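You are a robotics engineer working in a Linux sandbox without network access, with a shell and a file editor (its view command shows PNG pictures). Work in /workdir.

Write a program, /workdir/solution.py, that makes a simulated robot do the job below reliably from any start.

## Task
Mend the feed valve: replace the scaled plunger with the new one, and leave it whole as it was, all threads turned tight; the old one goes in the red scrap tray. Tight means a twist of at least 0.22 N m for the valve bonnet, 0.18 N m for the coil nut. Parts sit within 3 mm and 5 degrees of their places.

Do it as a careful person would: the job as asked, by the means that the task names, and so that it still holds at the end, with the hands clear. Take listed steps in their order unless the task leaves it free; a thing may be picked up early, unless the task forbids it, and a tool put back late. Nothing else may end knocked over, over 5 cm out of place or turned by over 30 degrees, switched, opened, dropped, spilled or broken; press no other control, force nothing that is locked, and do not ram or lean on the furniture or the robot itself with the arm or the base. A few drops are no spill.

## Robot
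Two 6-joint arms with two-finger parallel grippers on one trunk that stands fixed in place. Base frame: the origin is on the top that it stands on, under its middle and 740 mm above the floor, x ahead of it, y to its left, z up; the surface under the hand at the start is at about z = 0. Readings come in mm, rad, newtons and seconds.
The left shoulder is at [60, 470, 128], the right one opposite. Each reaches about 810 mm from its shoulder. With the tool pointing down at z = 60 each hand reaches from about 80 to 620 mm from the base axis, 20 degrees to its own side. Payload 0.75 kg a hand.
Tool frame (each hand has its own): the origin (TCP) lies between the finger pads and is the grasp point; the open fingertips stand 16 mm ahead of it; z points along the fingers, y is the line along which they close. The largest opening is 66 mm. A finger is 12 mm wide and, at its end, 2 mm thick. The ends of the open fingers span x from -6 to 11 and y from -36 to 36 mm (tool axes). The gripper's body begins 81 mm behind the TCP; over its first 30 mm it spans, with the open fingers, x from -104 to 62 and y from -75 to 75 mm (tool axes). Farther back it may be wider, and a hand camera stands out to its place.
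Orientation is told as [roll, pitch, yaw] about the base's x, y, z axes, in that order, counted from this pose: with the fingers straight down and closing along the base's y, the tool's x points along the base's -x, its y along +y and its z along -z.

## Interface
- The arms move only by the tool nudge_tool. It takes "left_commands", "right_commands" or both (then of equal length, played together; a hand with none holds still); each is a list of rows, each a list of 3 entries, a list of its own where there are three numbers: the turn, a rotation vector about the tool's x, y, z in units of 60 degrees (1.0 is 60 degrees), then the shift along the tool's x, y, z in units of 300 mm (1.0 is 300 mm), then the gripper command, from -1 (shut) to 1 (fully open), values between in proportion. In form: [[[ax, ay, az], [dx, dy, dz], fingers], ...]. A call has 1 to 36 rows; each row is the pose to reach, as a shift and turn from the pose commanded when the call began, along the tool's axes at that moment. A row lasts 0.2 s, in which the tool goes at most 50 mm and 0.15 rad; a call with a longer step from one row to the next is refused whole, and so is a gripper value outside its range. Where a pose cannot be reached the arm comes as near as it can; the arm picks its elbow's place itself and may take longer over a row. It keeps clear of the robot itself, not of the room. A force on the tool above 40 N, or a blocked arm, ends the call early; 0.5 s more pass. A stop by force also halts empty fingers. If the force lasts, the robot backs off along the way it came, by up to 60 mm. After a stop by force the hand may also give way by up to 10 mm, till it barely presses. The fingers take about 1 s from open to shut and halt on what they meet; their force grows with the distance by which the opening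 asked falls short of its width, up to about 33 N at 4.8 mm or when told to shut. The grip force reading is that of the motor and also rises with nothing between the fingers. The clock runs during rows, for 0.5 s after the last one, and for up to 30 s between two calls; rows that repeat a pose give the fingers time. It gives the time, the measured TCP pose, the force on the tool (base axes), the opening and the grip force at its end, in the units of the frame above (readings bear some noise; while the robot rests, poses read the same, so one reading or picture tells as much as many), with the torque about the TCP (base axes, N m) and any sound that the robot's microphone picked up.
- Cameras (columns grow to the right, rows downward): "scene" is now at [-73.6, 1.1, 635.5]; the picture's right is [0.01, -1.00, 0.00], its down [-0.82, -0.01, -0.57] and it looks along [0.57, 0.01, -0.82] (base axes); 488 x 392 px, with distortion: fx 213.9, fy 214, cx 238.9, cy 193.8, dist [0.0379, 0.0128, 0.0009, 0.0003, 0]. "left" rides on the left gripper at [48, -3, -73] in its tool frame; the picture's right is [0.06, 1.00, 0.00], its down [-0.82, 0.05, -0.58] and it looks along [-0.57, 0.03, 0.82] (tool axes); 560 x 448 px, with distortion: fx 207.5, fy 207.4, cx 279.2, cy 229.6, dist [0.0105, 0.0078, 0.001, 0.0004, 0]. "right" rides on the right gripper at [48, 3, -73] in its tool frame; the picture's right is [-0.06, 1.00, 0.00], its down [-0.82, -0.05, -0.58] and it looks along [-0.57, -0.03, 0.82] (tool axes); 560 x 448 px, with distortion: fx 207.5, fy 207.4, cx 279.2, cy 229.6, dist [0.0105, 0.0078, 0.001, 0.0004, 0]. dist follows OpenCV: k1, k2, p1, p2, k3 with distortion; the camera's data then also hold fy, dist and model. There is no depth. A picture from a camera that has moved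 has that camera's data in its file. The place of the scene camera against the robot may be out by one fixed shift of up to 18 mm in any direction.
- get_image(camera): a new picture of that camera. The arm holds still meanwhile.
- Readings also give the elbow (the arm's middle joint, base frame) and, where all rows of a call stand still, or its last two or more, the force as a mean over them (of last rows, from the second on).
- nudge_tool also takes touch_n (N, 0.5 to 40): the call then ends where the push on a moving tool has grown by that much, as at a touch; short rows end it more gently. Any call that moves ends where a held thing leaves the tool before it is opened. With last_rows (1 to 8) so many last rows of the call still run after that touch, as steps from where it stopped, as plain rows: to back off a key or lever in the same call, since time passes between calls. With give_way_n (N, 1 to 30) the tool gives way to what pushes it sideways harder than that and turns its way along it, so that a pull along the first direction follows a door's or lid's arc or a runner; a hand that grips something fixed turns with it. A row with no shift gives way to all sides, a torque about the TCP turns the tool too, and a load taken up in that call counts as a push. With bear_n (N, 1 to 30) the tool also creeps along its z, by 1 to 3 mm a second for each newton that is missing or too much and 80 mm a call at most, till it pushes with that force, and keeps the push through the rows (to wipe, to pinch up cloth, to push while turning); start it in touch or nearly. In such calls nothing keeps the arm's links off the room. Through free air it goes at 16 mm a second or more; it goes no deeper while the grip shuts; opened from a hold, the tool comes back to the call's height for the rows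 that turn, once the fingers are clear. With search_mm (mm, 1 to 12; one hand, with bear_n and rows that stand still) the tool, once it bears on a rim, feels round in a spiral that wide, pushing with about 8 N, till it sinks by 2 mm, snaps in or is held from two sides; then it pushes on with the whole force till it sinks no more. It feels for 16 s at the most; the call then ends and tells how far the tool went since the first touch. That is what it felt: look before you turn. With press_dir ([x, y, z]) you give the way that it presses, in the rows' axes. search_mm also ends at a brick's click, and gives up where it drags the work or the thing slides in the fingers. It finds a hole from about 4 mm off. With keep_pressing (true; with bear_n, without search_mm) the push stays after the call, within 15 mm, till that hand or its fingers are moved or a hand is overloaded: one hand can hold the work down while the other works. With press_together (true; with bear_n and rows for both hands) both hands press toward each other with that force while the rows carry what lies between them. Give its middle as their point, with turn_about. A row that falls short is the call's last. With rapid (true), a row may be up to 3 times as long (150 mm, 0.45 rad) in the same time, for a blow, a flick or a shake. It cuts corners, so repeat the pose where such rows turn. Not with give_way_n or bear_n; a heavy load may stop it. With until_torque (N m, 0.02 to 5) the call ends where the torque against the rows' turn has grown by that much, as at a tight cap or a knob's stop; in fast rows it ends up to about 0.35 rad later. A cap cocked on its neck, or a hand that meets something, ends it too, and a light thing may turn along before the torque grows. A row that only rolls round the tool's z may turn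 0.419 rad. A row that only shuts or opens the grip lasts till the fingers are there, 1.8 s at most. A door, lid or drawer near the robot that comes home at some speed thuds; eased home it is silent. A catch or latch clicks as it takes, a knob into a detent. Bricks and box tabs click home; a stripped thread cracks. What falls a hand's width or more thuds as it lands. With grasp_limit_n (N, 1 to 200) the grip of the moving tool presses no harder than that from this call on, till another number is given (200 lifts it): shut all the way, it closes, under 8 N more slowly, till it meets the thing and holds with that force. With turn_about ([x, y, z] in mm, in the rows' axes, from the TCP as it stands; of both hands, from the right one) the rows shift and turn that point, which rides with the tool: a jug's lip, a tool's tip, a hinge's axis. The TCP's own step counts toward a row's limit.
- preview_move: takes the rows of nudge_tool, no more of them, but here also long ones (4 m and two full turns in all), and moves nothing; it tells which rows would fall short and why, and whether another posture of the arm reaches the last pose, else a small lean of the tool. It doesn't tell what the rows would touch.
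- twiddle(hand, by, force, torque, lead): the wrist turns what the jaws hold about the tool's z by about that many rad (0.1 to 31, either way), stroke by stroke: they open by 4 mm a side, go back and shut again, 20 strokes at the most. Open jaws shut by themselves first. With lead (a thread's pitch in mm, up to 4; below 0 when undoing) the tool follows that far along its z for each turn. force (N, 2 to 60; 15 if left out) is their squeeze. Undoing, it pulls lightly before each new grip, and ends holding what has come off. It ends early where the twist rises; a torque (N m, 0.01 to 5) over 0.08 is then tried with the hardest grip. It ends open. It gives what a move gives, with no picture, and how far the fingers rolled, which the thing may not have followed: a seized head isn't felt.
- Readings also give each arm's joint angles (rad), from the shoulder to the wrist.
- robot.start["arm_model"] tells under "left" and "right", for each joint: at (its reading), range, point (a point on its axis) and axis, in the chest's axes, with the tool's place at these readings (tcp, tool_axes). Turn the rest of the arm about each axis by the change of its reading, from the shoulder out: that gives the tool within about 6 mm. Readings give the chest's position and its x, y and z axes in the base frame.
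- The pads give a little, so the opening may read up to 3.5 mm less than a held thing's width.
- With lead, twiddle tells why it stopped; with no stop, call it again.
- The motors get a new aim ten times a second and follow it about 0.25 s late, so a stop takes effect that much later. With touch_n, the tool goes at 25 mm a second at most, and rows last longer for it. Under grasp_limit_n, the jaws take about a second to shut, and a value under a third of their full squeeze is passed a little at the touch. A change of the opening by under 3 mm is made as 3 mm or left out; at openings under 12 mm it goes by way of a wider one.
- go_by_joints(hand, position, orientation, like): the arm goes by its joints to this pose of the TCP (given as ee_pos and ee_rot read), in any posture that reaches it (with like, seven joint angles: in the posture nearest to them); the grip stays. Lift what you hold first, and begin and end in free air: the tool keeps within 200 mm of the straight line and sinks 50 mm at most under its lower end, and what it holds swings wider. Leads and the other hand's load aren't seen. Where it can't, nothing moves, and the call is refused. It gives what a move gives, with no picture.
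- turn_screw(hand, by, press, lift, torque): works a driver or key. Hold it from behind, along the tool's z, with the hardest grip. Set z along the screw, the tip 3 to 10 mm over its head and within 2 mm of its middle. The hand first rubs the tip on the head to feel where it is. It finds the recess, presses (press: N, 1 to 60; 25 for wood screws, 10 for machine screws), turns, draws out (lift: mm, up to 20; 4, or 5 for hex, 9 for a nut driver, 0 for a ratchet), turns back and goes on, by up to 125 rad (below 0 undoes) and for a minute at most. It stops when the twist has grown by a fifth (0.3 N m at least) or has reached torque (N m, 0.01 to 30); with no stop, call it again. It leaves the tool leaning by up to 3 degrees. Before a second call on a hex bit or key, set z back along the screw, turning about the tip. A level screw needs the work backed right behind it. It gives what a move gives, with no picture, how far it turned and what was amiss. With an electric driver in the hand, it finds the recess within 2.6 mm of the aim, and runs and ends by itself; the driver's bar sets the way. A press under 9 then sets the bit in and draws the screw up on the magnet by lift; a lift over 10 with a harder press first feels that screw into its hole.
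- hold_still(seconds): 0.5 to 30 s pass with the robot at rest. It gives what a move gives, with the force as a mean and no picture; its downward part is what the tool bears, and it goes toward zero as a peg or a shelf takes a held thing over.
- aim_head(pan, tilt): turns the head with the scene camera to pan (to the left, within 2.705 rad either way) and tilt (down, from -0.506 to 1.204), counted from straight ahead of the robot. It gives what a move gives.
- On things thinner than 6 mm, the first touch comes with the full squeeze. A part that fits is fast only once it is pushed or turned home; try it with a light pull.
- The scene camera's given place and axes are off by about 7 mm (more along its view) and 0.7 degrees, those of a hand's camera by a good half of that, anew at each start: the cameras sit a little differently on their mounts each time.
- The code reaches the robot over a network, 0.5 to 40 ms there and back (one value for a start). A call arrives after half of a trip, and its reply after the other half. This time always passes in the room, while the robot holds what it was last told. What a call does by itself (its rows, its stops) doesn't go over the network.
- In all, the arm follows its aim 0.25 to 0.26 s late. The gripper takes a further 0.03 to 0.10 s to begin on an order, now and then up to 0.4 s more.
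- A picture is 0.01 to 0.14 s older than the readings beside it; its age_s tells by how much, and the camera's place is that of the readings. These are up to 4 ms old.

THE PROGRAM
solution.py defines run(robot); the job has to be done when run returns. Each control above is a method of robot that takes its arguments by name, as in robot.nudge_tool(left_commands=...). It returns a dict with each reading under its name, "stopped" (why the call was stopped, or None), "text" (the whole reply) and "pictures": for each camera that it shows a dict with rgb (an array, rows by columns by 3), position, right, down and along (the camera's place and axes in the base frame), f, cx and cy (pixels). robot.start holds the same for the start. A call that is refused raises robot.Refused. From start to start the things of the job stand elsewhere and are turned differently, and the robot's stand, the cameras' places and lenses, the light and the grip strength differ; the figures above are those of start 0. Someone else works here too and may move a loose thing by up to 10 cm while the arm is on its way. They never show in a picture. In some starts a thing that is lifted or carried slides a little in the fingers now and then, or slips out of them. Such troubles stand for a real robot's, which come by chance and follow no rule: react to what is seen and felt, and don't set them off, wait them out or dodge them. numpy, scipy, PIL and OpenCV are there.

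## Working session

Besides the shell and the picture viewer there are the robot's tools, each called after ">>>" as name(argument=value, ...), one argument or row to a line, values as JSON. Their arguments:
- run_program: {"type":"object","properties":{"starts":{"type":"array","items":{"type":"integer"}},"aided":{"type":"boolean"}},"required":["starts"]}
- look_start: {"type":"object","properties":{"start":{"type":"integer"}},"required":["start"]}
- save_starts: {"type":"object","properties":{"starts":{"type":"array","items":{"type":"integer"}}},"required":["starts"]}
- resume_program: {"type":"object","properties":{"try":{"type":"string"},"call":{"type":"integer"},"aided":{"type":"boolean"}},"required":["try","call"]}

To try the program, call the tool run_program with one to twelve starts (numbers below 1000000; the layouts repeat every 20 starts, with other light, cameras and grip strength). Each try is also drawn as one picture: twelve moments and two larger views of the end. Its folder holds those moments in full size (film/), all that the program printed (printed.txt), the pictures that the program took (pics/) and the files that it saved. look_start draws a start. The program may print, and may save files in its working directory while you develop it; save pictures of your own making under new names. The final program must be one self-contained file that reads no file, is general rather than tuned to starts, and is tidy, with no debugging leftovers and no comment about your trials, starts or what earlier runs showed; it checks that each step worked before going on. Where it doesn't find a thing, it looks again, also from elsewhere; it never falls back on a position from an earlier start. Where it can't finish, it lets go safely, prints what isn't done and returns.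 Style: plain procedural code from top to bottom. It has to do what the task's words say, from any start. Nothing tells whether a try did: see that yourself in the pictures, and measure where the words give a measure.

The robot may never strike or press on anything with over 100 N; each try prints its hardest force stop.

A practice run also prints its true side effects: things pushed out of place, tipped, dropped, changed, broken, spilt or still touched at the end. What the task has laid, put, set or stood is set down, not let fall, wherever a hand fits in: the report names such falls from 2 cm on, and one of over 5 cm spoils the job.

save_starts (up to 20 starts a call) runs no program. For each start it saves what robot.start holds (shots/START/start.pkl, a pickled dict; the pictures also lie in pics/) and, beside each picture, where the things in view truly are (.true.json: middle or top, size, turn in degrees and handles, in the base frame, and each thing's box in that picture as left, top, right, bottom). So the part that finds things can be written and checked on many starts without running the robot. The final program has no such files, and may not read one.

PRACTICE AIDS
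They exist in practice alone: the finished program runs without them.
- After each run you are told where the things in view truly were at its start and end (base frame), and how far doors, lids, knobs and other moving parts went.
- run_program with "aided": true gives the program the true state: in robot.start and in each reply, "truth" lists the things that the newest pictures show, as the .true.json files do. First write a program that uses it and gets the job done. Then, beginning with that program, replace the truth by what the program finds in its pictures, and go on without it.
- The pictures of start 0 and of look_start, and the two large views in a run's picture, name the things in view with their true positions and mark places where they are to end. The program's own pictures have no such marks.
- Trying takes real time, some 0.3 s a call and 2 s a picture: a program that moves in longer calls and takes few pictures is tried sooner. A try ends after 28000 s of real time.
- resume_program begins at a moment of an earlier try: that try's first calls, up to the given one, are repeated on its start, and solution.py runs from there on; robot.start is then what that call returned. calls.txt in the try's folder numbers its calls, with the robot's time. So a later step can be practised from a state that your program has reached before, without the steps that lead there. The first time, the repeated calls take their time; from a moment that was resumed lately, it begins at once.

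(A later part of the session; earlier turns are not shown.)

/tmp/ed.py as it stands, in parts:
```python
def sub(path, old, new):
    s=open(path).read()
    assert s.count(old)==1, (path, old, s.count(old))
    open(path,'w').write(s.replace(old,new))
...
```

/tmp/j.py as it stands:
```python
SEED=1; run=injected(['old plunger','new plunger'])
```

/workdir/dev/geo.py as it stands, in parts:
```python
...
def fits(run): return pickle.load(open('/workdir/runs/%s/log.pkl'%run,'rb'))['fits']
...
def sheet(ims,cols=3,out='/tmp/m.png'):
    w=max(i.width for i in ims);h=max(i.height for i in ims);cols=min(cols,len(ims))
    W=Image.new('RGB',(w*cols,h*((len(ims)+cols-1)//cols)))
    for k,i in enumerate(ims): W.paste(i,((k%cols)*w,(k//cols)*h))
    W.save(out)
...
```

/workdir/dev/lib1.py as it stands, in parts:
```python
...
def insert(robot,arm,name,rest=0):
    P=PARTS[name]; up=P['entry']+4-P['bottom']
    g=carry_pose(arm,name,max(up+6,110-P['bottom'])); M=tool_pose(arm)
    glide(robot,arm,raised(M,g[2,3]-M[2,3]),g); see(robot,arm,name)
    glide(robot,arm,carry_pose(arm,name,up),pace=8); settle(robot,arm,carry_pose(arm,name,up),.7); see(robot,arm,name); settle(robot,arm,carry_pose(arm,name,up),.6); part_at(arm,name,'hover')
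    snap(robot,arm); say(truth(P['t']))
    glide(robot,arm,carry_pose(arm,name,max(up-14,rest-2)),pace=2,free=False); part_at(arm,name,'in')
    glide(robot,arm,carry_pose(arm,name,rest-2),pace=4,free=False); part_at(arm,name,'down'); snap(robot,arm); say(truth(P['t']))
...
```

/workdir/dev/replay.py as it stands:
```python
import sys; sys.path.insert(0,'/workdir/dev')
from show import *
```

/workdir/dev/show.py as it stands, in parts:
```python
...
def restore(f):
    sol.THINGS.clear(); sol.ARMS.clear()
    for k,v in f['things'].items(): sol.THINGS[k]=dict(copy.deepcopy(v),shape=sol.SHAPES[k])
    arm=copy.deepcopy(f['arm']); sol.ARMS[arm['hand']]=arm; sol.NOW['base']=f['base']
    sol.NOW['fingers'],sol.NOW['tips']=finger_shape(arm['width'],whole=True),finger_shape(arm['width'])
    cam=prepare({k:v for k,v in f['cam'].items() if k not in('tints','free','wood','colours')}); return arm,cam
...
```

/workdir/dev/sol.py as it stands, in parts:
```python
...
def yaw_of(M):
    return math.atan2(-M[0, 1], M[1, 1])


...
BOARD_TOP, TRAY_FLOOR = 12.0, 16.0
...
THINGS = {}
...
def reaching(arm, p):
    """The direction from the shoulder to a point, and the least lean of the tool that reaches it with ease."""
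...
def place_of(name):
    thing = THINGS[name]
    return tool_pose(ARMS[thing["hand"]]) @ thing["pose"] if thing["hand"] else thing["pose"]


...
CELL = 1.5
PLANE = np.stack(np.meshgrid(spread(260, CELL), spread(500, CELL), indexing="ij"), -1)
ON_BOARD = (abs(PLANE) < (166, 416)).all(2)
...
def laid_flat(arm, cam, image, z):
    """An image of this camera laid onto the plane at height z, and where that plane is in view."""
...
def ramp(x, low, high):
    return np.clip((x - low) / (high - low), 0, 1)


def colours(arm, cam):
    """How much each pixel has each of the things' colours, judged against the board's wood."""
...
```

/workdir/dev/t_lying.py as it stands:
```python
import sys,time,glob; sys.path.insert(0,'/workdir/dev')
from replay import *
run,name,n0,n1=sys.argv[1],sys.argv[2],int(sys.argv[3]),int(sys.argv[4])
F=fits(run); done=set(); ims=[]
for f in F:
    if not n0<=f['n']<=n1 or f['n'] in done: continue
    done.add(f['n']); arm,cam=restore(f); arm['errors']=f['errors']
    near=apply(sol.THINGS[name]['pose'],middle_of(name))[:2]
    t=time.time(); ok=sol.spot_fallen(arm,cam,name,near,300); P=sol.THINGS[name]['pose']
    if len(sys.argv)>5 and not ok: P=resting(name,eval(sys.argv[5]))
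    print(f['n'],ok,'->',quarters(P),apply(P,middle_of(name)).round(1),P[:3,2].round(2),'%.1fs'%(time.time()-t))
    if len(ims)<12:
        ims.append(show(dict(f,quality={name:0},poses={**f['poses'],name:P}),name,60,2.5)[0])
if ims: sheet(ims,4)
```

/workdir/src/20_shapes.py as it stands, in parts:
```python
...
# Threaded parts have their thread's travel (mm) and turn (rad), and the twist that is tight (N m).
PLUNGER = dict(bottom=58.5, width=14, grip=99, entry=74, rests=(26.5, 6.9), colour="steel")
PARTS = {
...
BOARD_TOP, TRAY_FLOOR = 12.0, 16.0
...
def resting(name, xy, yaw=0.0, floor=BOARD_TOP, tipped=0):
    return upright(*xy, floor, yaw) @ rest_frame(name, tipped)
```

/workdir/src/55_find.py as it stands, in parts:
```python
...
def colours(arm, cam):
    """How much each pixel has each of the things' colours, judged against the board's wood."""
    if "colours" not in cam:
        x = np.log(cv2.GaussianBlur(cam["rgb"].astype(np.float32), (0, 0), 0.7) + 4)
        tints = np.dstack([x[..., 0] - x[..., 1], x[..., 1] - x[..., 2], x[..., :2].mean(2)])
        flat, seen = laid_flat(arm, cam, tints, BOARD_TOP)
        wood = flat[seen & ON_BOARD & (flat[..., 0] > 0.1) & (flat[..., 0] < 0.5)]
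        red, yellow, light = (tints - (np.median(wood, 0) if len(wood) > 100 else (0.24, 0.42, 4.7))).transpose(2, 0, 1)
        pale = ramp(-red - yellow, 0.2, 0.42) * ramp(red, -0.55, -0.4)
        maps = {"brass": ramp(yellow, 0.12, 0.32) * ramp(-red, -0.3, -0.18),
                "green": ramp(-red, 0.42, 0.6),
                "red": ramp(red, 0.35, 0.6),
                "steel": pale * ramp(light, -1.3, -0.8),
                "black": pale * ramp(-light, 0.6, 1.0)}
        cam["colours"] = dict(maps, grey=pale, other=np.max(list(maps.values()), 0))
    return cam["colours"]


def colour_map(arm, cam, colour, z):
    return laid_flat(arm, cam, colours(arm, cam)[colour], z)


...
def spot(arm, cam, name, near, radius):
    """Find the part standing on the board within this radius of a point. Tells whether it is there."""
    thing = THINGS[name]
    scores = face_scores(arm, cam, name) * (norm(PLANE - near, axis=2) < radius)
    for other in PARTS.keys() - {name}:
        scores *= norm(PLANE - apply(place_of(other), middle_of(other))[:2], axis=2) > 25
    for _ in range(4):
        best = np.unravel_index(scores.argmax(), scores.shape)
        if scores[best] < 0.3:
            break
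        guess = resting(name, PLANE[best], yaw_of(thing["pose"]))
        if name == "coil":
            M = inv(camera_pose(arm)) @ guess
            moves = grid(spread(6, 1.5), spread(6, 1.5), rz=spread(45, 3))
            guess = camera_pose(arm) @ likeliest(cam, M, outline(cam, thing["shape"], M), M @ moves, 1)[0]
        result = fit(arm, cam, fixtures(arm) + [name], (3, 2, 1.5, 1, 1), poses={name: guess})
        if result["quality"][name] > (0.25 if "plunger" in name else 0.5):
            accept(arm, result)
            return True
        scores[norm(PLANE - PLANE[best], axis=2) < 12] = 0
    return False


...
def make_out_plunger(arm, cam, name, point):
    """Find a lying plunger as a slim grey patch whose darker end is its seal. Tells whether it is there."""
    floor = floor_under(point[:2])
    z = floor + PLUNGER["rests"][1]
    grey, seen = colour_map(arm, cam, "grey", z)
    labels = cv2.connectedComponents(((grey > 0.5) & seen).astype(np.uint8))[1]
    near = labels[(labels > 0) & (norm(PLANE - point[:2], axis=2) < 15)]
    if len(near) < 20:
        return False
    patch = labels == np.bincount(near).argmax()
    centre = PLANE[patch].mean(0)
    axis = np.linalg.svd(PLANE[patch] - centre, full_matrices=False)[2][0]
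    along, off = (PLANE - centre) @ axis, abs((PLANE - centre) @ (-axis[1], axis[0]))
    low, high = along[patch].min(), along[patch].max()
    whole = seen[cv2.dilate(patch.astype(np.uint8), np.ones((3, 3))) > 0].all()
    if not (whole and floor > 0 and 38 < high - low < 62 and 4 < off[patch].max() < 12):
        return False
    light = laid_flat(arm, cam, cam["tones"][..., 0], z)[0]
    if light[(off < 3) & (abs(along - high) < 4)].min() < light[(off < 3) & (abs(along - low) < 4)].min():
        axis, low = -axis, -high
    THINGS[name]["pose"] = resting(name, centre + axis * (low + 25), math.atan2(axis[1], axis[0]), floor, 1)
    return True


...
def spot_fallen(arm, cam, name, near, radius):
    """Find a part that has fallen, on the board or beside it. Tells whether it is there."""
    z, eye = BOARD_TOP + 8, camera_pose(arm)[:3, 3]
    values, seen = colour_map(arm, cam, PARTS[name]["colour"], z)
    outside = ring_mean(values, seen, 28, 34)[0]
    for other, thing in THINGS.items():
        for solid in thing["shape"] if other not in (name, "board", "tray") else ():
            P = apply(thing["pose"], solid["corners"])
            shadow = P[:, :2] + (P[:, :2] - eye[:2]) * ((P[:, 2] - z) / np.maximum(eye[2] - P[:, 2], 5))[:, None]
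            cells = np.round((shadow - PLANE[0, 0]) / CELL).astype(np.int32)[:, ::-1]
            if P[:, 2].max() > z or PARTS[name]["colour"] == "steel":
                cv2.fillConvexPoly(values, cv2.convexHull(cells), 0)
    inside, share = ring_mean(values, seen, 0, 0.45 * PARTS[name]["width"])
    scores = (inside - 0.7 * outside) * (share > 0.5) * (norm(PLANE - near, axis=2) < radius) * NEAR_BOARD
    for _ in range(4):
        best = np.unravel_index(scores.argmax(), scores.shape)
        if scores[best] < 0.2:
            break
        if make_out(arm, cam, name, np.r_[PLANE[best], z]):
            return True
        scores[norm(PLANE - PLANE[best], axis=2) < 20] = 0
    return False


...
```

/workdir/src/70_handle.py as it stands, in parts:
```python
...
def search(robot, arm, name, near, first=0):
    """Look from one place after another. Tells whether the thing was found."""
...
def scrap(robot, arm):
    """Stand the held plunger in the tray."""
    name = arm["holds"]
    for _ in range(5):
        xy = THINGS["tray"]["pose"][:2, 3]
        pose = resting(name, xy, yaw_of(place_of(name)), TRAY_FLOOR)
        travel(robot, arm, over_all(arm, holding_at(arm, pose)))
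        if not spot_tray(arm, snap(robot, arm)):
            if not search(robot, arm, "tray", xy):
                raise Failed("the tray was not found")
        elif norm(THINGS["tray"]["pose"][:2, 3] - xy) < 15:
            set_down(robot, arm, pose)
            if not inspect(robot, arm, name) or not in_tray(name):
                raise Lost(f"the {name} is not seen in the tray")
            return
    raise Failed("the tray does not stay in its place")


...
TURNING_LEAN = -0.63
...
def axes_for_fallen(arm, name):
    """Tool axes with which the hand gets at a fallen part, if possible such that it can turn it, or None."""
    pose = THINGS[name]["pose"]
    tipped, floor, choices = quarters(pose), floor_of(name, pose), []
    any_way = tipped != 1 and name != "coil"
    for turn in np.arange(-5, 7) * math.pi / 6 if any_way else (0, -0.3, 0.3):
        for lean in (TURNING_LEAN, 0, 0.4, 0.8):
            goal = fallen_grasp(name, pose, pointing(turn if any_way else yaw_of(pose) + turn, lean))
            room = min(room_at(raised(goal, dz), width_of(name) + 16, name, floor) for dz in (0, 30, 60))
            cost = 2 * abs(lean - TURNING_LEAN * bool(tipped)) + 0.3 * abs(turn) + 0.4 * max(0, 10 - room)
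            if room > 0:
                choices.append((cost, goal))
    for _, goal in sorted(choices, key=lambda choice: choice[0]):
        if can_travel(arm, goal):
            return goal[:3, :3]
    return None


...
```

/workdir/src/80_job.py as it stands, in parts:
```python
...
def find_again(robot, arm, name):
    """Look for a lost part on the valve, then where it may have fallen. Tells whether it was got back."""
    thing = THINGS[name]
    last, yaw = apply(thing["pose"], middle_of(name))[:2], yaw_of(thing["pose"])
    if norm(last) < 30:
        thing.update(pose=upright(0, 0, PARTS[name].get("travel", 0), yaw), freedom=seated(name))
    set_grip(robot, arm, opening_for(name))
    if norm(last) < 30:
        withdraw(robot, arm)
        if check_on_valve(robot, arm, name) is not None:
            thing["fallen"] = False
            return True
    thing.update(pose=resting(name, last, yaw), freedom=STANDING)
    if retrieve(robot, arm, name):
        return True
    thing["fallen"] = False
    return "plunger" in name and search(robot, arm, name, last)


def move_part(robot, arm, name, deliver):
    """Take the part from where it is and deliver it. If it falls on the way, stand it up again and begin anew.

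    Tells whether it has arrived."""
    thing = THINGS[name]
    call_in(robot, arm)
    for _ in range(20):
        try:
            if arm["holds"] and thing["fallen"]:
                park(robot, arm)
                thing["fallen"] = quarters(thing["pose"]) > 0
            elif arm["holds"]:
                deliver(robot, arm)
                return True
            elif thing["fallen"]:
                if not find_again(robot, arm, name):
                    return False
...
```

```bash
cd /workdir && grep -n -A45 DROP runs/044_start3/trace.txt | cut -c1-150 | head -60; python3 dev/t_lying.py 044_start3 'old plunger' 205 235 '(23,109)'
```

```text
100:[203] DROP old plunger
101-[204] > find_again l old plunger
102-[205] > retrieve l old plunger
103-[205] > search l old plunger
104-[207] take_bearings l = True boa 0.77 bod 0.80
105-[207] make_out l old plunger = False boa 0.77 bod 0.80 k0 yaw -57 mid [ 29.2 111.8  38.5] ax [0. 0. 1.]
106-[207] make_out l old plunger = False boa 0.77 bod 0.80 k0 yaw -57 mid [ 29.2 111.8  38.5] ax [0. 0. 1.]
107-[207] make_out l old plunger = False boa 0.77 bod 0.80 k0 yaw -57 mid [ 29.2 111.8  38.5] ax [0. 0. 1.]
108-[207] make_out l old plunger = False boa 0.77 bod 0.80 k0 yaw -57 mid [ 29.2 111.8  38.5] ax [0. 0. 1.]
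109-[209] take_bearings l = True boa 0.92 bod 0.94
110-[209] make_out l old plunger = False boa 0.92 bod 0.94 k0 yaw -57 mid [ 29.2 111.8  38.5] ax [0. 0. 1.]
111-[209] make_out l old plunger = False boa 0.92 bod 0.94 k0 yaw -57 mid [ 29.2 111.8  38.5] ax [0. 0. 1.]
112-[209] make_out l old plunger = False boa 0.92 bod 0.94 k0 yaw -57 mid [ 29.2 111.8  38.5] ax [0. 0. 1.]
113-[209] make_out l old plunger = False boa 0.92 bod 0.94 k0 yaw -57 mid [ 29.2 111.8  38.5] ax [0. 0. 1.]
114-[211] take_bearings l = True boa 0.96
115-[211] make_out l old plunger = False boa 0.96 k0 yaw -57 mid [ 29.2 111.8  38.5] ax [0. 0. 1.]
116-[211] make_out l old plunger = False boa 0.96 k0 yaw -57 mid [ 29.2 111.8  38.5] ax [0. 0. 1.]
117-[211] make_out l old plunger = False boa 0.96 k0 yaw -57 mid [ 29.2 111.8  38.5] ax [0. 0. 1.]
118-[211] make_out l old plunger = False boa 0.96 k0 yaw -57 mid [ 29.2 111.8  38.5] ax [0. 0. 1.]
119-[213] take_bearings l = True boa 0.71 bod 0.81
120-[213] make_out l old plunger = False boa 0.71 bod 0.81 k0 yaw -57 mid [ 29.2 111.8  38.5] ax [0. 0. 1.]
121-[213] make_out l old plunger = False boa 0.71 bod 0.81 k0 yaw -57 mid [ 29.2 111.8  38.5] ax [0. 0. 1.]
122-[213] make_out l old plunger = False boa 0.71 bod 0.81 k0 yaw -57 mid [ 29.2 111.8  38.5] ax [0. 0. 1.]
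123-[213] make_out l old plunger = False boa 0.71 bod 0.81 k0 yaw -57 mid [ 29.2 111.8  38.5] ax [0. 0. 1.]
124-[215] take_bearings l = True boa 0.81 bod 0.82
125-[215] make_out l old plunger = False boa 0.81 bod 0.82 k0 yaw -57 mid [ 29.2 111.8  38.5] ax [0. 0. 1.]
126-[215] make_out l old plunger = False boa 0.81 bod 0.82 k0 yaw -57 mid [ 29.2 111.8  38.5] ax [0. 0. 1.]
127-[215] make_out l old plunger = False boa 0.81 bod 0.82 k0 yaw -57 mid [ 29.2 111.8  38.5] ax [0. 0. 1.]
128-[215] make_out l old plunger = False boa 0.81 bod 0.82 k0 yaw -57 mid [ 29.2 111.8  38.5] ax [0. 0. 1.]
129-[217] take_bearings l = True boa 0.88 bod 0.94
130-[217] make_out l old plunger = False boa 0.88 bod 0.94 k0 yaw -57 mid [ 29.2 111.8  38.5] ax [0. 0. 1.]
131-[217] make_out l old plunger = False boa 0.88 bod 0.94 k0 yaw -57 mid [ 29.2 111.8  38.5] ax [0. 0. 1.]
132-[217] make_out l old plunger = False boa 0.88 bod 0.94 k0 yaw -57 mid [ 29.2 111.8  38.5] ax [0. 0. 1.]
133-[217] make_out l old plunger = False boa 0.88 bod 0.94 k0 yaw -57 mid [ 29.2 111.8  38.5] ax [0. 0. 1.]
134-[219] take_bearings l = True boa 1.00
135-[219] make_out l old plunger = False boa 1.00 k0 yaw -57 mid [ 29.2 111.8  38.5] ax [0. 0. 1.]
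136-[219] make_out l old plunger = False boa 1.00 k0 yaw -57 mid [ 29.2 111.8  38.5] ax [0. 0. 1.]
137-[219] make_out l old plunger = False boa 1.00 k0 yaw -57 mid [ 29.2 111.8  38.5] ax [0. 0. 1.]
138-[219] make_out l old plunger = False boa 1.00 k0 yaw -57 mid [ 29.2 111.8  38.5] ax [0. 0. 1.]
139-[221] take_bearings l = True boa 0.88 bod 0.69
140-[221] make_out l old plunger = False boa 0.88 bod 0.69 k0 yaw -57 mid [ 29.2 111.8  38.5] ax [0. 0. 1.]
141-[221] make_out l old plunger = False boa 0.88 bod 0.69 k0 yaw -57 mid [ 29.2 111.8  38.5] ax [0. 0. 1.]
142-[221] make_out l old plunger = False boa 0.88 bod 0.69 k0 yaw -57 mid [ 29.2 111.8  38.5] ax [0. 0. 1.]
143-[221] make_out l old plunger = False boa 0.88 bod 0.69 k0 yaw -57 mid [ 29.2 111.8  38.5] ax [0. 0. 1.]
144-[223] take_bearings l = True boa 0.82 bod 0.80
145-[223] make_out l old plunger = False boa 0.82 bod 0.80 k0 yaw -57 mid [ 29.2 111.8  38.5] ax [0. 0. 1.]
207 False -> 0 [ 23.  109.   38.5] [0. 0. 1.] 0.2s
209 False -> 0 [ 23.  109.   38.5] [0. 0. 1.] 0.2s
211 False -> 0 [ 23.  109.   38.5] [0. 0. 1.] 0.2s
213 False -> 0 [ 23.  109.   38.5] [0. 0. 1.] 0.2s
215 False -> 0 [ 23.  109.   38.5] [0. 0. 1.] 0.2s
217 False -> 0 [ 23.  109.   38.5] [0. 0. 1.] 0.2s
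219 False -> 0 [ 23.  109.   38.5] [0. 0. 1.] 0.2s
221 False -> 0 [ 23.  109.   38.5] [0. 0. 1.] 0.2s
223 False -> 0 [ 23.  109.   38.5] [0. 0. 1.] 0.2s
225 False -> 0 [ 23.  109.   38.5] [0. 0. 1.] 0.2s
227 False -> 0 [ 23.  109.   38.5] [0. 0. 1.] 0.2s
229 False -> 0 [ 23.  109.   38.5] [0. 0. 1.] 0.2s
231 False -> 0 [ 23.  109.   38.5] [0. 0. 1.] 0.2s
233 False -> 0 [ 23.  109.   38.5] [0. 0. 1.] 0.2s
235 False -> 0 [ 23.  109.   38.5] [0. 0. 1.] 0.2s
```

View /tmp/m.png

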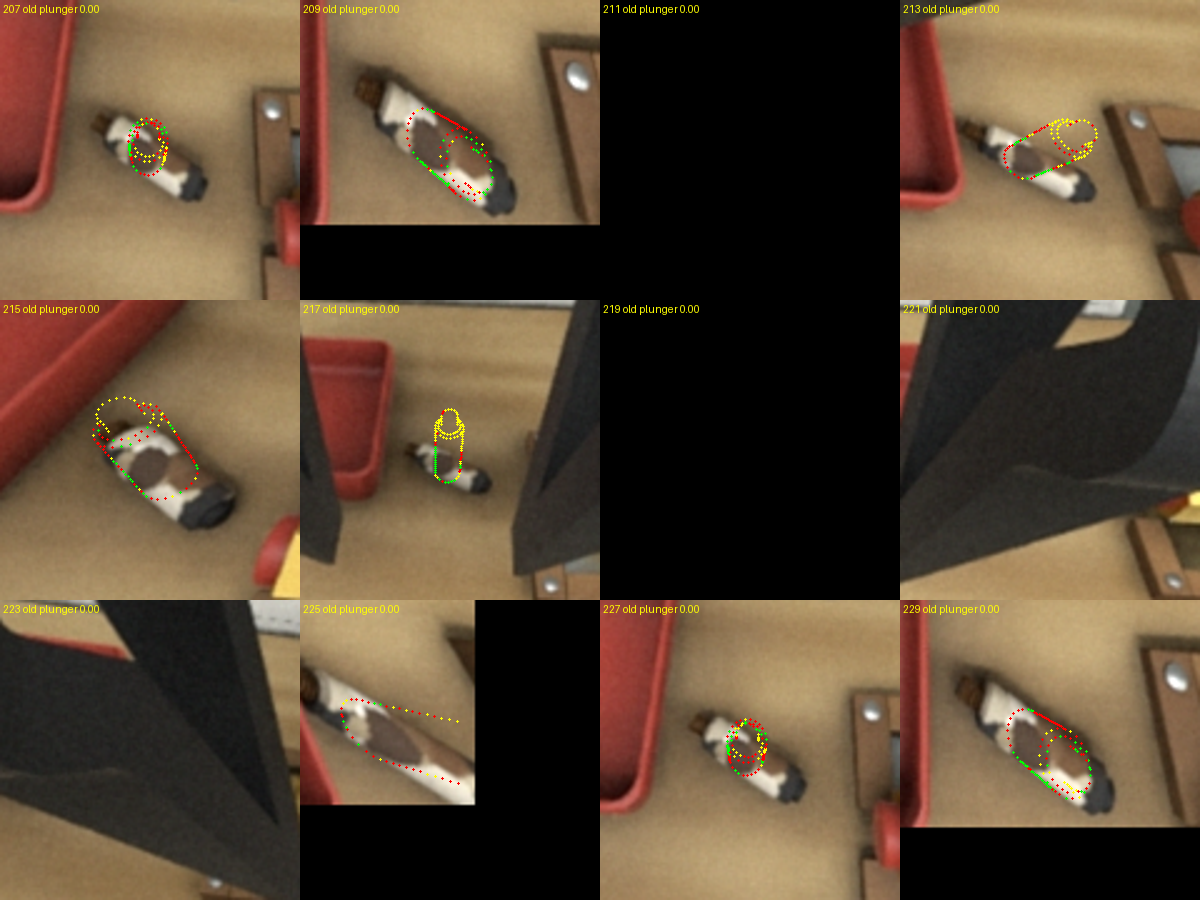

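```bash
cd /workdir && cat > /tmp/t2.py <<'EOF'
import sys; sys.path.insert(0,'/workdir/dev')
from replay import *
ims=[]
for run,xy,ns in (('044_start3',(23,109),(207,209,213,215,217)),('043_start6',(-63,42),(50,54)),('043_start7',(-30,-114),(39,43,47))):
    F=fits(run)
    for n in ns:
        f=[f for f in F if f['n']==n][0]
        arm,cam=restore(f); arm['errors']=f['errors']
        i,j=np.round((np.array(xy)-PLANE[0,0])/CELL).astype(int)
        c=sol.colours(arm,cam)
        x = np.log(cv2.GaussianBlur(cam["rgb"].astype(np.float32), (0, 0), 0.7) + 4)
        tints = np.dstack([x[..., 0] - x[..., 1], x[..., 1] - x[..., 2], x[..., :2].mean(2)])
        flat, seen = sol.laid_flat(arm, cam, tints, BOARD_TOP)
        wood = np.median(flat[seen & ON_BOARD & (flat[..., 0] > 0.1) & (flat[..., 0] < 0.5)],0); t=tints-wood
        a=sol.laid_flat(arm,cam,cam['rgb'],19)[0]; b=sol.laid_flat(arm,cam,np.dstack([c['grey'],c['grey'],c['grey']])*255,19)[0]
        y=sol.laid_flat(arm,cam,np.dstack([ramp(-t[...,1],0.05,0.25),ramp(-t[...,1],0.05,0.25)*ramp(-t[...,0],-0.2,-0.1),ramp(t[...,0],0.0,0.3)])*255,19)[0]
        t=np.hstack([x[i-25:i+25,j-25:j+25][::-1,::-1] for x in (a,b,y)]).astype(np.uint8)
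        ims.append(Image.fromarray(t).resize((375,125),Image.BICUBIC))
sheet(ims,3)
EOF
python3 /tmp/t2.py; grep -A14 -m1 'pick_up l old' runs/044_start3/trace.txt | cut -c1-150
```

```text
[241] > pick_up l old plunger
[244] spot l old plunger = False boa 0.93 bod 0.77 old 0.23 at [-19.9 215.2  12. ] tilt [ 0. -0.]
[244] > search l old plunger
[246] take_bearings l = True boa 0.84 bod 0.74
[246] spot l old plunger = True boa 0.84 bod 0.75 old 0.30 at [12.9 69.1 12. ] tilt [0. 0.]
[248] spot l old plunger = True boa 0.78 bod 0.88 old 0.46 at [18.7 95.9 12. ] tilt [ 0. -0.]
[250] spot l old plunger = False boa 0.73 bod 0.84 old 0.10 at [18.7 95.9 12. ] tilt [ 0. -0.]
[250] > search l old plunger
[252] take_bearings l = True boa 0.71 bod 0.84
[252] spot l old plunger = False boa 0.71 bod 0.84 old 0.11 at [18.7 95.9 12. ] tilt [ 0. -0.]
[254] take_bearings l = True boa 0.89 bod 0.73
[254] spot l old plunger = False boa 0.89 bod 0.74 old 0.10 at [18.7 95.9 12. ] tilt [ 0. -0.]
[256] take_bearings l = True boa 0.97
[256] spot l old plunger = False boa 0.97 old 0.11 at [18.7 95.9 12. ] tilt [ 0. -0.]
[258] take_bearings l = True boa 0.75 bod 0.75
```

View /tmp/m.png

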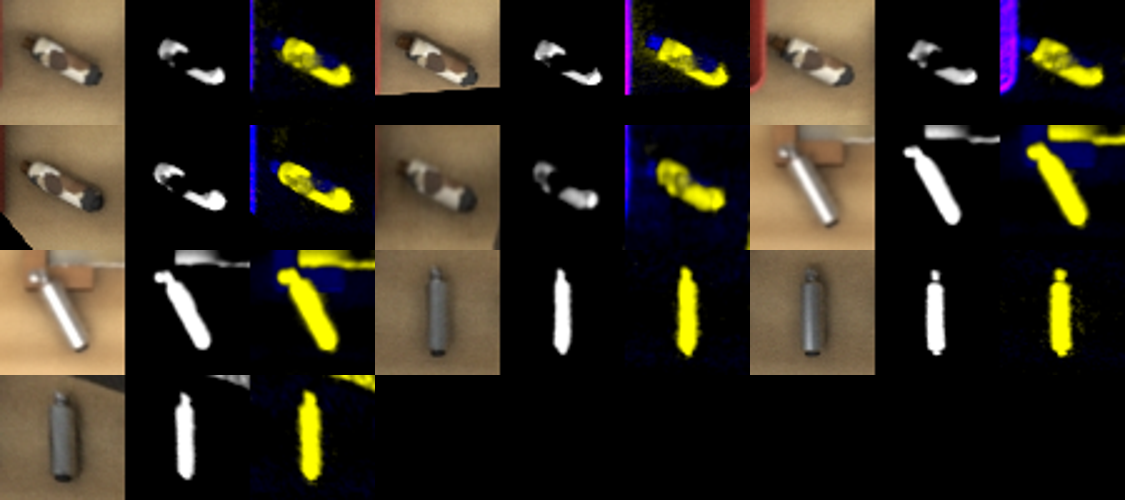

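```bash
cd /workdir && cat > /tmp/e9.py <<'EOF'
import sys,re; sys.path.insert(0,'/tmp')
from ed import *
p='src/55_find.py'
sub(p,'''        cam["colours"] = dict(maps, grey=pale, other=np.max(list(maps.values()), 0))''','''        dull = ramp(-yellow, 0.05, 0.25) * ramp(-red, -0.2, -0.1) * ramp(red, -0.55, -0.4)
        cam["colours"] = dict(maps, dull=dull, other=np.max(list(maps.values()), 0))''')
sub(p,"a slim grey patch","a slim, dull patch")
sub(p,'''    grey, seen = colour_map(arm, cam, "grey", z)
    labels = cv2.connectedComponents(((grey > 0.5) & seen).astype(np.uint8))[1]
''','''    dull, seen = colour_map(arm, cam, "dull", z)
    labels = cv2.connectedComponents(((dull > 0.5) & seen).astype(np.uint8))[1]
''')
sub(p,'''    if light[(off < 3) & (abs(along - high) < 4)].min() < light[(off < 3) & (abs(along - low) < 4)].min():
''','''    if light[patch & (along > high - 4)].min() < light[patch & (along < low + 4)].min():
''')
sub(p,'''PARTS[name]["colour"] == "steel"''','''"plunger" in name''')
sub(p,"4 < off[patch].max() < 12","4 < off[patch].max() < 14")
sub('src/20_shapes.py','rests=(26.5, 6.9), colour="steel")','rests=(26.5, 6.9), colour="dull")')
p='src/80_job.py'
sub(p,'''return "plunger" in name and search(''','''return name == "new plunger" and search(''')
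sub(p,'''            if arm["holds"] and thing["fallen"]:''','''            if arm["holds"] and thing["fallen"] and deliver is not scrap:''')
p='src/70_handle.py'
sub(p,'''    """Stand the held plunger in the tray."""
    name = arm["holds"]
    for _ in range(5):
        xy = THINGS["tray"]["pose"][:2, 3]
        pose = resting(name, xy, yaw_of(place_of(name)), TRAY_FLOOR)
''','''    """Stand the held plunger in the tray, or lay it there if it was picked up lying."""
    name = arm["holds"]
    lying = THINGS[name]["fallen"]
    for _ in range(5):
        xy = THINGS["tray"]["pose"][:2, 3]
        pose = resting(name, xy, reaching(arm, (*xy, 0))[0] if lying else yaw_of(place_of(name)), TRAY_FLOOR, lying)
''')
sub(p,'''    any_way = tipped != 1 and name != "coil"
''','''    any_way, best_lean = tipped != 1 and name != "coil", TURNING_LEAN if tipped and name != "old plunger" else 0
''')
sub(p,"abs(lean - TURNING_LEAN * bool(tipped))","abs(lean - best_lean)")
EOF
python3 /tmp/e9.py && ./mk.sh dev/inject.py /tmp/j.py && python3 dev/t_lying.py 044_start3 'old plunger' 205 225 '(23,109)'; python3 dev/t_lying.py 043_start1 'new plunger' 40 60; python3 dev/t_lying.py 043_start7 'new plunger' 37 60;  python3 dev/t_lying.py 043_start6 'new plunger' 37 58
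```

```text
207 True -> 1 [ 22.2 109.1  18.8] [0.51 0.86 0.  ] 0.1s
209 True -> 1 [ 21.3 108.2  18.8] [0.51 0.86 0.  ] 0.2s
211 False -> 0 [ 23.  109.   38.5] [0. 0. 1.] 0.2s
213 True -> 1 [ 18.  102.4  18.8] [-0.49 -0.87  0.  ] 0.1s
215 True -> 1 [ 21.6 108.6  18.8] [0.48 0.88 0.  ] 0.1s
217 True -> 1 [ 22.9 109.7  18.8] [0.53 0.85 0.  ] 0.2s
219 False -> 0 [ 23.  109.   38.5] [0. 0. 1.] 0.2s
221 False -> 0 [ 23.  109.   38.5] [0. 0. 1.] 0.2s
223 False -> 0 [ 23.  109.   38.5] [0. 0. 1.] 0.2s
225 False -> 0 [ 23.  109.   38.5] [0. 0. 1.] 0.2s
42 True -> 1 [ -33.6 -105.8   18.8] [ 1.   -0.05  0.  ] 0.1s
44 True -> 1 [ -33.6 -105.9   18.8] [ 1.   -0.07  0.  ] 0.1s
46 True -> 1 [ -33.6 -104.9   18.8] [ 1.   -0.06  0.  ] 0.1s
48 False -> 0 [ -57.6 -103.3   38.5] [0. 0. 1.] 0.2s
50 False -> 0 [ -57.6 -103.3   38.5] [0. 0. 1.] 0.2s
52 True -> 1 [ -32.1 -105.5   18.8] [ 1.   -0.05  0.  ] 0.1s
54 False -> 0 [ -57.6 -103.3   38.5] [0. 0. 1.] 0.2s
39 True -> 1 [ -30.5 -114.8   18.9] [1.   0.01 0.  ] 0.1s
41 True -> 1 [ -30.5 -114.7   18.9] [1.   0.01 0.  ] 0.1s
43 True -> 1 [ -32.  -113.4   18.8] [1.   0.02 0.  ] 0.1s
45 False -> 0 [ -54.9 -117.1   38.5] [0. 0. 1.] 0.2s
47 False -> 0 [ -54.9 -117.1   38.5] [0. 0. 1.] 0.2s
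49 True -> 1 [ -30.5 -114.7   18.8] [1.   0.03 0.  ] 0.1s
51 False -> 0 [ -54.9 -117.1   38.5] [0. 0. 1.] 0.2s
48 False -> 0 [-80.1  22.2  38.5] [ 0. -0.  1.] 0.2s
50 True -> 1 [-63.4  41.8  18.8] [0.85 0.52 0.  ] 0.1s
52 False -> 0 [-68.3  38.9  38.5] [ 0. -0.  1.] 0.2s
54 True -> 1 [-63.9  41.1  18.8] [0.86 0.51 0.  ] 0.1s
56 False -> 0 [-65.5  41.3  38.5] [ 0. -0.  1.] 0.2s
58 True -> 1 [-64.   41.2  18.8] [0.86 0.51 0.  ] 0.1s
```

>>> run_program(
  starts=[3,6],
)

```text
start 3: the program ran to its end; ended at 888 s after 550 calls; force stops 0; side effects: scaled plunger was dropped, not set down; picture: runs/045_start3/film.png
truly, at the start (base frame, mm): new plunger middle [299.0, -128.0, 38.0], turned -34.0 degrees; valve coil middle [360.0, -20.0, 101.0], turned -90.0 degrees; coil washer middle [355.0, -20.0, 126.0], turned -90.0 degrees; valve bonnet middle [355.0, -20.0, 102.0], turned -90.0 degrees; coil nut middle [355.0, -20.0, 137.0], turned -90.0 degrees; red scrap tray top [405.0, 190.0, 16.0], turned -180.0 degrees; feed valve body middle [355.0, -20.0, 43.0], turned -90.0 degrees; valve kit board middle [355.0, -20.0, 14.0], turned -90.0 degrees; red scrap tray middle [405.0, 190.0, 26.0], turned -90.0 degrees; valve leaflet middle [637.0, 195.0, 133.0], turned -90.0 degrees; red plug middle [224.0, 438.0, 7.0], turned -90.0 degrees
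truly, at the end (base frame, mm): new plunger middle [354.0, -21.0, 84.0], turned -67.0 degrees; valve coil middle [359.0, -20.0, 101.0], turned -91.0 degrees; coil washer middle [355.0, -21.0, 126.0], turned -93.0 degrees; valve bonnet middle [355.0, -20.0, 102.0], turned 15.0 degrees; coil nut middle [355.0, -20.0, 137.0], turned 33.0 degrees; scaled plunger middle [381.0, 79.0, 19.0], turned -35.0 degrees; red scrap tray top [405.0, 190.0, 16.0], turned -180.0 degrees; red plug middle [224.0, 438.0, 7.0], turned -90.0 degrees; red plug middle [224.0, 462.0, 7.0], turned -90.0 degrees; yellow plug middle [224.0, 485.0, 7.0], turned -90.0 degrees; red scrap tray middle [405.0, 190.0, 26.0], turned -90.0 degrees; yellow plug middle [224.0, 509.0, 7.0], turned -90.0 degrees; red lead middle [381.0, 451.0, 3.0]; green plug middle [224.0, 532.0, 7.0], turned -90.0 degrees; blue work t-shirt middle [358.0, -558.0, 48.0], its own corners (two of the hem, then the upper outer ends) [[349.0, -465.0, 9.0], [377.0, -568.0, 6.0], [228.0, -477.0, 16.0], [417.0, -489.0, 5.0]], the middle of its top edge [326.0, -667.0, 9.0], 12% lying open; yellow lead middle [381.0, 498.0, 3.0]
[220] DROP old plunger [ 23.  88. 162.]
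the old plunger has slipped out; looking for it
[263] DROP new plunger [ -53. -104.  140.]
the new plunger has slipped out; looking for it
bonnet: twist 0.56 N m, 0.0 mm above its place
nut: twist 0.38 N m, 0.0 mm above its place
Not done: put the old plunger in the scrap tray

start 6: the program ran to its end; ended at 706 s after 396 calls; force stops 0; side effects: none; picture: runs/045_start6/film.png
truly, at the start (base frame, mm): new plunger middle [275.0, 2.0, 38.0], turned 3.0 degrees; valve coil middle [360.0, -20.0, 101.0], turned -90.0 degrees; coil washer middle [355.0, -20.0, 126.0], turned -90.0 degrees; valve bonnet middle [355.0, -20.0, 102.0], turned -90.0 degrees; coil nut middle [355.0, -20.0, 137.0], turned -90.0 degrees; red scrap tray top [405.0, 190.0, 16.0], turned -180.0 degrees; feed valve body middle [355.0, -20.0, 43.0], turned -90.0 degrees; red scrap tray middle [405.0, 190.0, 26.0], turned -90.0 degrees; valve kit board middle [355.0, -20.0, 14.0], turned -90.0 degrees; valve leaflet middle [646.0, 189.0, 133.0], turned -90.0 degrees; red plug middle [224.0, 438.0, 7.0], turned -90.0 degrees; red lead middle [381.0, 451.0, 3.0]; red plug middle [224.0, 462.0, 7.0], turned -90.0 degrees
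truly, at the end (base frame, mm): new plunger middle [275.0, 2.0, 38.0], turned 3.0 degrees; valve coil middle [269.0, -244.0, 34.0], turned -90.0 degrees; coil washer middle [384.0, -154.0, 16.0], turned -90.0 degrees; valve bonnet middle [371.0, -244.0, 56.0], turned 17.0 degrees; coil nut middle [264.0, -154.0, 19.0], turned 124.0 degrees; scaled plunger middle [265.0, 116.0, 19.0], turned -179.0 degrees; feed valve body middle [355.0, -20.0, 43.0], turned -89.0 degrees; red scrap tray middle [405.0, 190.0, 26.0], turned -90.0 degrees; valve kit board middle [355.0, -20.0, 14.0], turned -90.0 degrees; red plug middle [224.0, 438.0, 7.0], turned -90.0 degrees; blue work t-shirt middle [358.0, -558.0, 48.0], its own corners (two of the hem, then the upper outer ends) [[349.0, -465.0, 9.0], [377.0, -568.0, 6.0], [228.0, -477.0, 16.0], [417.0, -489.0, 5.0]], the middle of its top edge [326.0, -667.0, 9.0], 12% lying open; red plug middle [224.0, 462.0, 7.0], turned -90.0 degrees; white laundry tote middle [335.0, -566.0, 38.0], turned -180.0 degrees; red lead middle [381.0, 451.0, 3.0]; valve leaflet middle [646.0, 189.0, 133.0], turned -90.0 degrees; yellow plug middle [224.0, 485.0, 7.0], turned -90.0 degrees
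[208] DROP old plunger [ 26. 100. 160.]
  [209] heard: thud
the old plunger has slipped out; looking for it
Stopping: too much has gone wrong with the old plunger
[389] FAILED at ['move_part']
Not done: put the old plunger in the scrap tray; put in the new plunger; refit the bonnet; refit the coil; refit the washer; refit the nut
```

```bash
cd /workdir; for r in 045_start3 045_start6; do echo == $r; grep -A75 'DROP old' runs/$r/trace.txt | grep -v take_bearings | grep -v 'make_out.*False' | cut -c1-160 | head -34; done
```

```text
== 045_start3
[220] DROP old plunger
[221] > find_again l old plunger
[222] > retrieve l old plunger
[222] > search l old plunger
[224] make_out l old plunger = True boa 0.76 bod 0.79 k1 yaw -128 mid [ 27.3 100.1  18.8] ax [-0.62 -0.78  0.  ]
[224] > pick_up_fallen l old plunger
[225] axes yaw -2.24 lean 0.00
[227] > search l old plunger
[229] make_out l old plunger = True boa 0.93 bod 0.91 k1 yaw -126 mid [27.3 99.8 18.8] ax [-0.59 -0.81  0.  ]
[229] > pick_up_fallen l old plunger
[230] axes yaw -2.20 lean 0.00
[232] > search l old plunger
[238] make_out l old plunger = True boa 0.80 bod 0.80 k1 yaw 52 mid [ 31.1 105.3  18.8] ax [0.62 0.79 0.  ]
[238] > pick_up_fallen l old plunger
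[239] axes yaw 0.90 lean 0.00
[241] make_out l old plunger = True boa 0.80 bod 0.89 k1 yaw -128 mid [ 27.  100.3  18.8] ax [-0.62 -0.79  0.  ]
[241] > pick_up_fallen l old plunger
[242] axes yaw -2.24 lean 0.00
[245] > search l old plunger
[247] make_out l old plunger = True boa 0.81 bod 0.80 k1 yaw 52 mid [ 31.1 105.3  18.8] ax [0.62 0.79 0.  ]
[247] > pick_up_fallen l old plunger
[248] axes yaw 0.91 lean 0.00
[250] make_out l old plunger = True boa 0.82 bod 0.86 k1 yaw -128 mid [ 27.  100.3  18.8] ax [-0.62 -0.79  0.  ]
[250] > pick_up_fallen l old plunger
[251] axes yaw -2.24 lean 0.00
[255] > pick_up r new plunger
[258] spot r new plunger = True boa 0.75 bod 0.73 new 0.50 at [ -56.1 -108.5   12. ] tilt [0. 0.]
[260] inspect r new plunger = True boa 0.87 bod 0.72 new 0.58 at [ -56.1 -108.2   12. ] tilt [0. 0.]
[261] settle r = True [-0.4  0.3  0.2]
[263] inspect r+new plunger new plunger = True boa 0.94 bod 0.74 new 0.57 at [ -56.4 -107.8   12. ] tilt [ 0.2 -0.2] inhand [ 3.6  0.  -0.2]
[263] take_hold r new plunger = True 12.6
[263] > put_on r+new plunger
[263] DROP new plunger
[264] > find_again r new plunger
== 045_start6
[208] DROP old plunger
[209] > find_again l old plunger
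[210] > retrieve l old plunger
[210] > search l old plunger
[220] make_out l old plunger = True boa 0.84 bod 0.87 k1 yaw 56 mid [38.8 99.2 18.9] ax [0.57 0.82 0.  ]
[220] > pick_up_fallen l old plunger
[221] axes yaw 0.97 lean 0.00
[223] make_out l old plunger = True boa 0.91 bod 0.90 k1 yaw 57 mid [38.8 99.2 18.9] ax [0.55 0.84 0.  ]
[225] settle l = True [ 0.3 -0.5  1. ]
[227] inspect l+old plunger old plunger = True boa 0.92 bod 0.87 old 0.67 at [24.2 77.8 19.9] tilt [31.5 47.9] inhand [-11.6   0.1   8.2]
[227] take_hold l old plunger = True 12.6
[227] > park l+old plunger
[229] is_bare l+old plunger = True [-90. 135.]
[229] > set_down l+old plunger
[231] inspect l+old plunger old plunger = True boa 1.00 old 0.80 at [-89.9 108.7  34. ] tilt [-0.1 57.3] inhand [-11.9   0.1   8.2]
[235] > find_again l old plunger
[236] > retrieve l old plunger
[236] > search l old plunger
[239] make_out l old plunger = True boa 0.95 bod 0.97 k1 yaw 88 mid [-93.2 134.5  18.8] ax [0.03 1.   0.  ]
[239] > pick_up_fallen l old plunger
[240] axes yaw 1.54 lean 0.00
[243] make_out l old plunger = True boa 1.00 k1 yaw 89 mid [-93.8 134.5  18.8] ax [0.02 1.   0.  ]
[244] settle l = True [ 0.2  0.5 -0.3]
[246] inspect l+old plunger old plunger = True boa 0.86 old 0.80 at [-94.9 108.5  19.5] tilt [ 1.2 57.3] inhand [-10.9   0.2   9.8]
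[246] take_hold l old plunger = True 12.6
[246] > park l+old plunger
[248] is_bare l+old plunger = True [-90. 135.]
[248] > set_down l+old plunger
[250] inspect l+old plunger old plunger = True boa 1.00 old 0.79 at [-90.8 108.3  33.7] tilt [ 0.1 57.3] inhand [-11.    0.2   9.7]
[254] > find_again l old plunger
[255] > retrieve l old plunger
[255] > search l old plunger
[258] make_out l old plunger = True boa 0.93 bod 0.98 k1 yaw 88 mid [-89.  132.9  18.8] ax [0.04 1.   0.  ]
[258] > pick_up_fallen l old plunger
```

```bash
cd /workdir && grep -A40 'DROP new' runs/045_start3/trace.txt | grep -v take_bearings | grep -v 'make_out.*False' | cut -c1-150 | head -24; ls runs/045_start3/pics | grep png | sed -n '50,75p' | tr '\n' ' '; python3 dev/t_lying.py 045_start3 'old plunger' 224 254 '(27,100)'
```

```text
[263] DROP new plunger
[264] > find_again r new plunger
[265] > retrieve r new plunger
[265] > search r new plunger
[267] make_out r new plunger = True boa 0.76 bod 0.76 k1 yaw -163 mid [ -86.9 -113.9   18.8] ax [-0.95 -0.3   0.  ]
[267] > pick_up_fallen r new plunger
[268] axes yaw -2.84 lean -0.63
[271] make_out r new plunger = True boa 0.81 bod 0.86 k1 yaw -163 mid [ -88.2 -114.4   18.8] ax [-0.96 -0.29  0.  ]
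[272] settle r = True [ 0.3 -0.4 -0.2]
[274] inspect r+new plunger new plunger = True boa 0.83 new 0.54 at [ -64.3 -105.8   18.2] tilt [-55.  -16.2] inhand [-8.8 -0.   4.5]
[274] take_hold r new plunger = True 12.6
[274] > park r+new plunger
[276] is_bare r+new plunger = True [  45. -240.]
[276] > set_down r+new plunger
[278] inspect r+new plunger new plunger = True boa 0.64 bod 1.00 new 0.73 at [  44.5 -241.5   25.2] tilt [0.1 0.7] inhand [-8.8 -0.   4.6]
[282] > pick_up r new plunger
[285] spot r new plunger = True boa 0.96 bod 0.94 new 0.25 at [  43.  -243.3   12. ] tilt [-0.  0.]
[287] inspect r new plunger = True boa 1.00 new 0.59 at [  44.4 -241.2   12. ] tilt [-0.  0.]
[289] settle r = True [0.9 0.2 1.1]
[291] inspect r+new plunger new plunger = True boa 0.86 new 0.64 at [  44.  -240.9   12.1] tilt [0. 0.] inhand [ 4.   0.2 -0.3]
[291] take_hold r new plunger = True 12.6
[291] > put_on r+new plunger
[293] inspect r+new plunger new plunger = True boa 0.71 bod 0.62 new 0.74 at [  42.8 -240.6  116.9] tilt [ 0.2 -0.1] inhand [ 4.   0.1 -0.5]
[295] inspect r+new plunger new plunger = True boa 0.63 bod 0.76 new 0.82 at [ -1.4  -0.8 116. ] tilt [0.1 0.1] inhand [ 4.  -0.  -0.2]
271_left.png 273_left.png 275_left.png 278_left.png 283_left.png 285_left.png 288_left.png 293_left.png 297_right.png 299_right.png 302_right.png 307_right.png 311_right.png 314_right.png 317_right.png 319_right.png 326_right.png 328_right.png 332_right.png 335_right.png 337_right.png 342_right.png 353_right.png 357_right.png 361_right.png 363_right.png 224 True -> 1 [ 27.3 100.1  18.8] [-0.62 -0.78  0.  ] 0.1s
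227 False -> 0 [ 27.  100.   38.5] [0. 0. 1.] 0.2s
229 True -> 1 [27.3 99.8 18.8] [-0.59 -0.81  0.  ] 0.2s
232 False -> 0 [ 27.  100.   38.5] [0. 0. 1.] 0.2s
234 False -> 0 [ 27.  100.   38.5] [0. 0. 1.] 0.2s
236 False -> 0 [ 27.  100.   38.5] [0. 0. 1.] 0.2s
238 True -> 1 [ 31.1 105.3  18.8] [0.62 0.79 0.  ] 0.1s
241 True -> 1 [ 27.  100.3  18.8] [-0.62 -0.79  0.  ] 0.1s
245 False -> 0 [ 27.  100.   38.5] [0. 0. 1.] 0.2s
247 True -> 1 [ 31.1 105.3  18.8] [0.62 0.79 0.  ] 0.1s
250 True -> 1 [ 27.  100.3  18.8] [-0.62 -0.79  0.  ] 0.1s
254 False -> 0 [ 27.  100.   38.5] [0. 0. 1.] 0.2s
```

View /tmp/m.png

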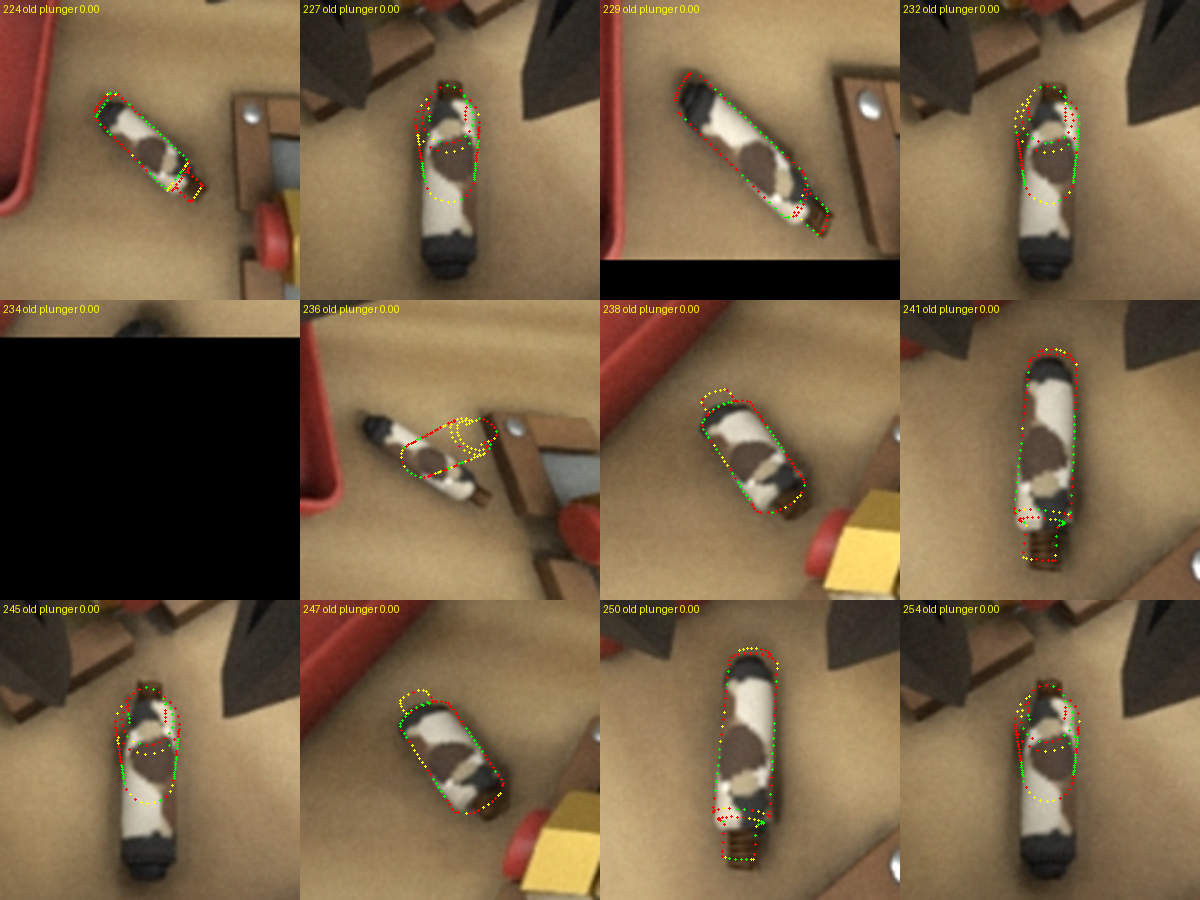

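```bash
cd /workdir && cat > /tmp/t2.py <<'EOF'
import sys; sys.path.insert(0,'/workdir/dev')
from replay import *
ims=[]
for run,xy,ns in (('045_start3',(27,100),(224,227,236,238,241)),('045_start6',(39,99),(212,214,216,218,220))):
    F=fits(run)
    for n in ns:
        f=[f for f in F if f['n']==n][0]
        arm,cam=restore(f); arm['errors']=f['errors']
        i,j=np.round((np.array(xy)-PLANE[0,0])/CELL).astype(int)
        c=sol.colours(arm,cam)
        a,seen=sol.laid_flat(arm,cam,cam['rgb'],19); b=sol.laid_flat(arm,cam,np.dstack([c['dull']]*3)*255,19)[0]; b[~seen]=(0,0,200)
        t=np.hstack([x[i-25:i+25,j-25:j+25][::-1,::-1] for x in (a,b)]).astype(np.uint8)
        ims.append(Image.fromarray(t).resize((250,125),Image.BICUBIC))
sheet(ims,5)
EOF
python3 /tmp/t2.py
```

```text
(no output)
```

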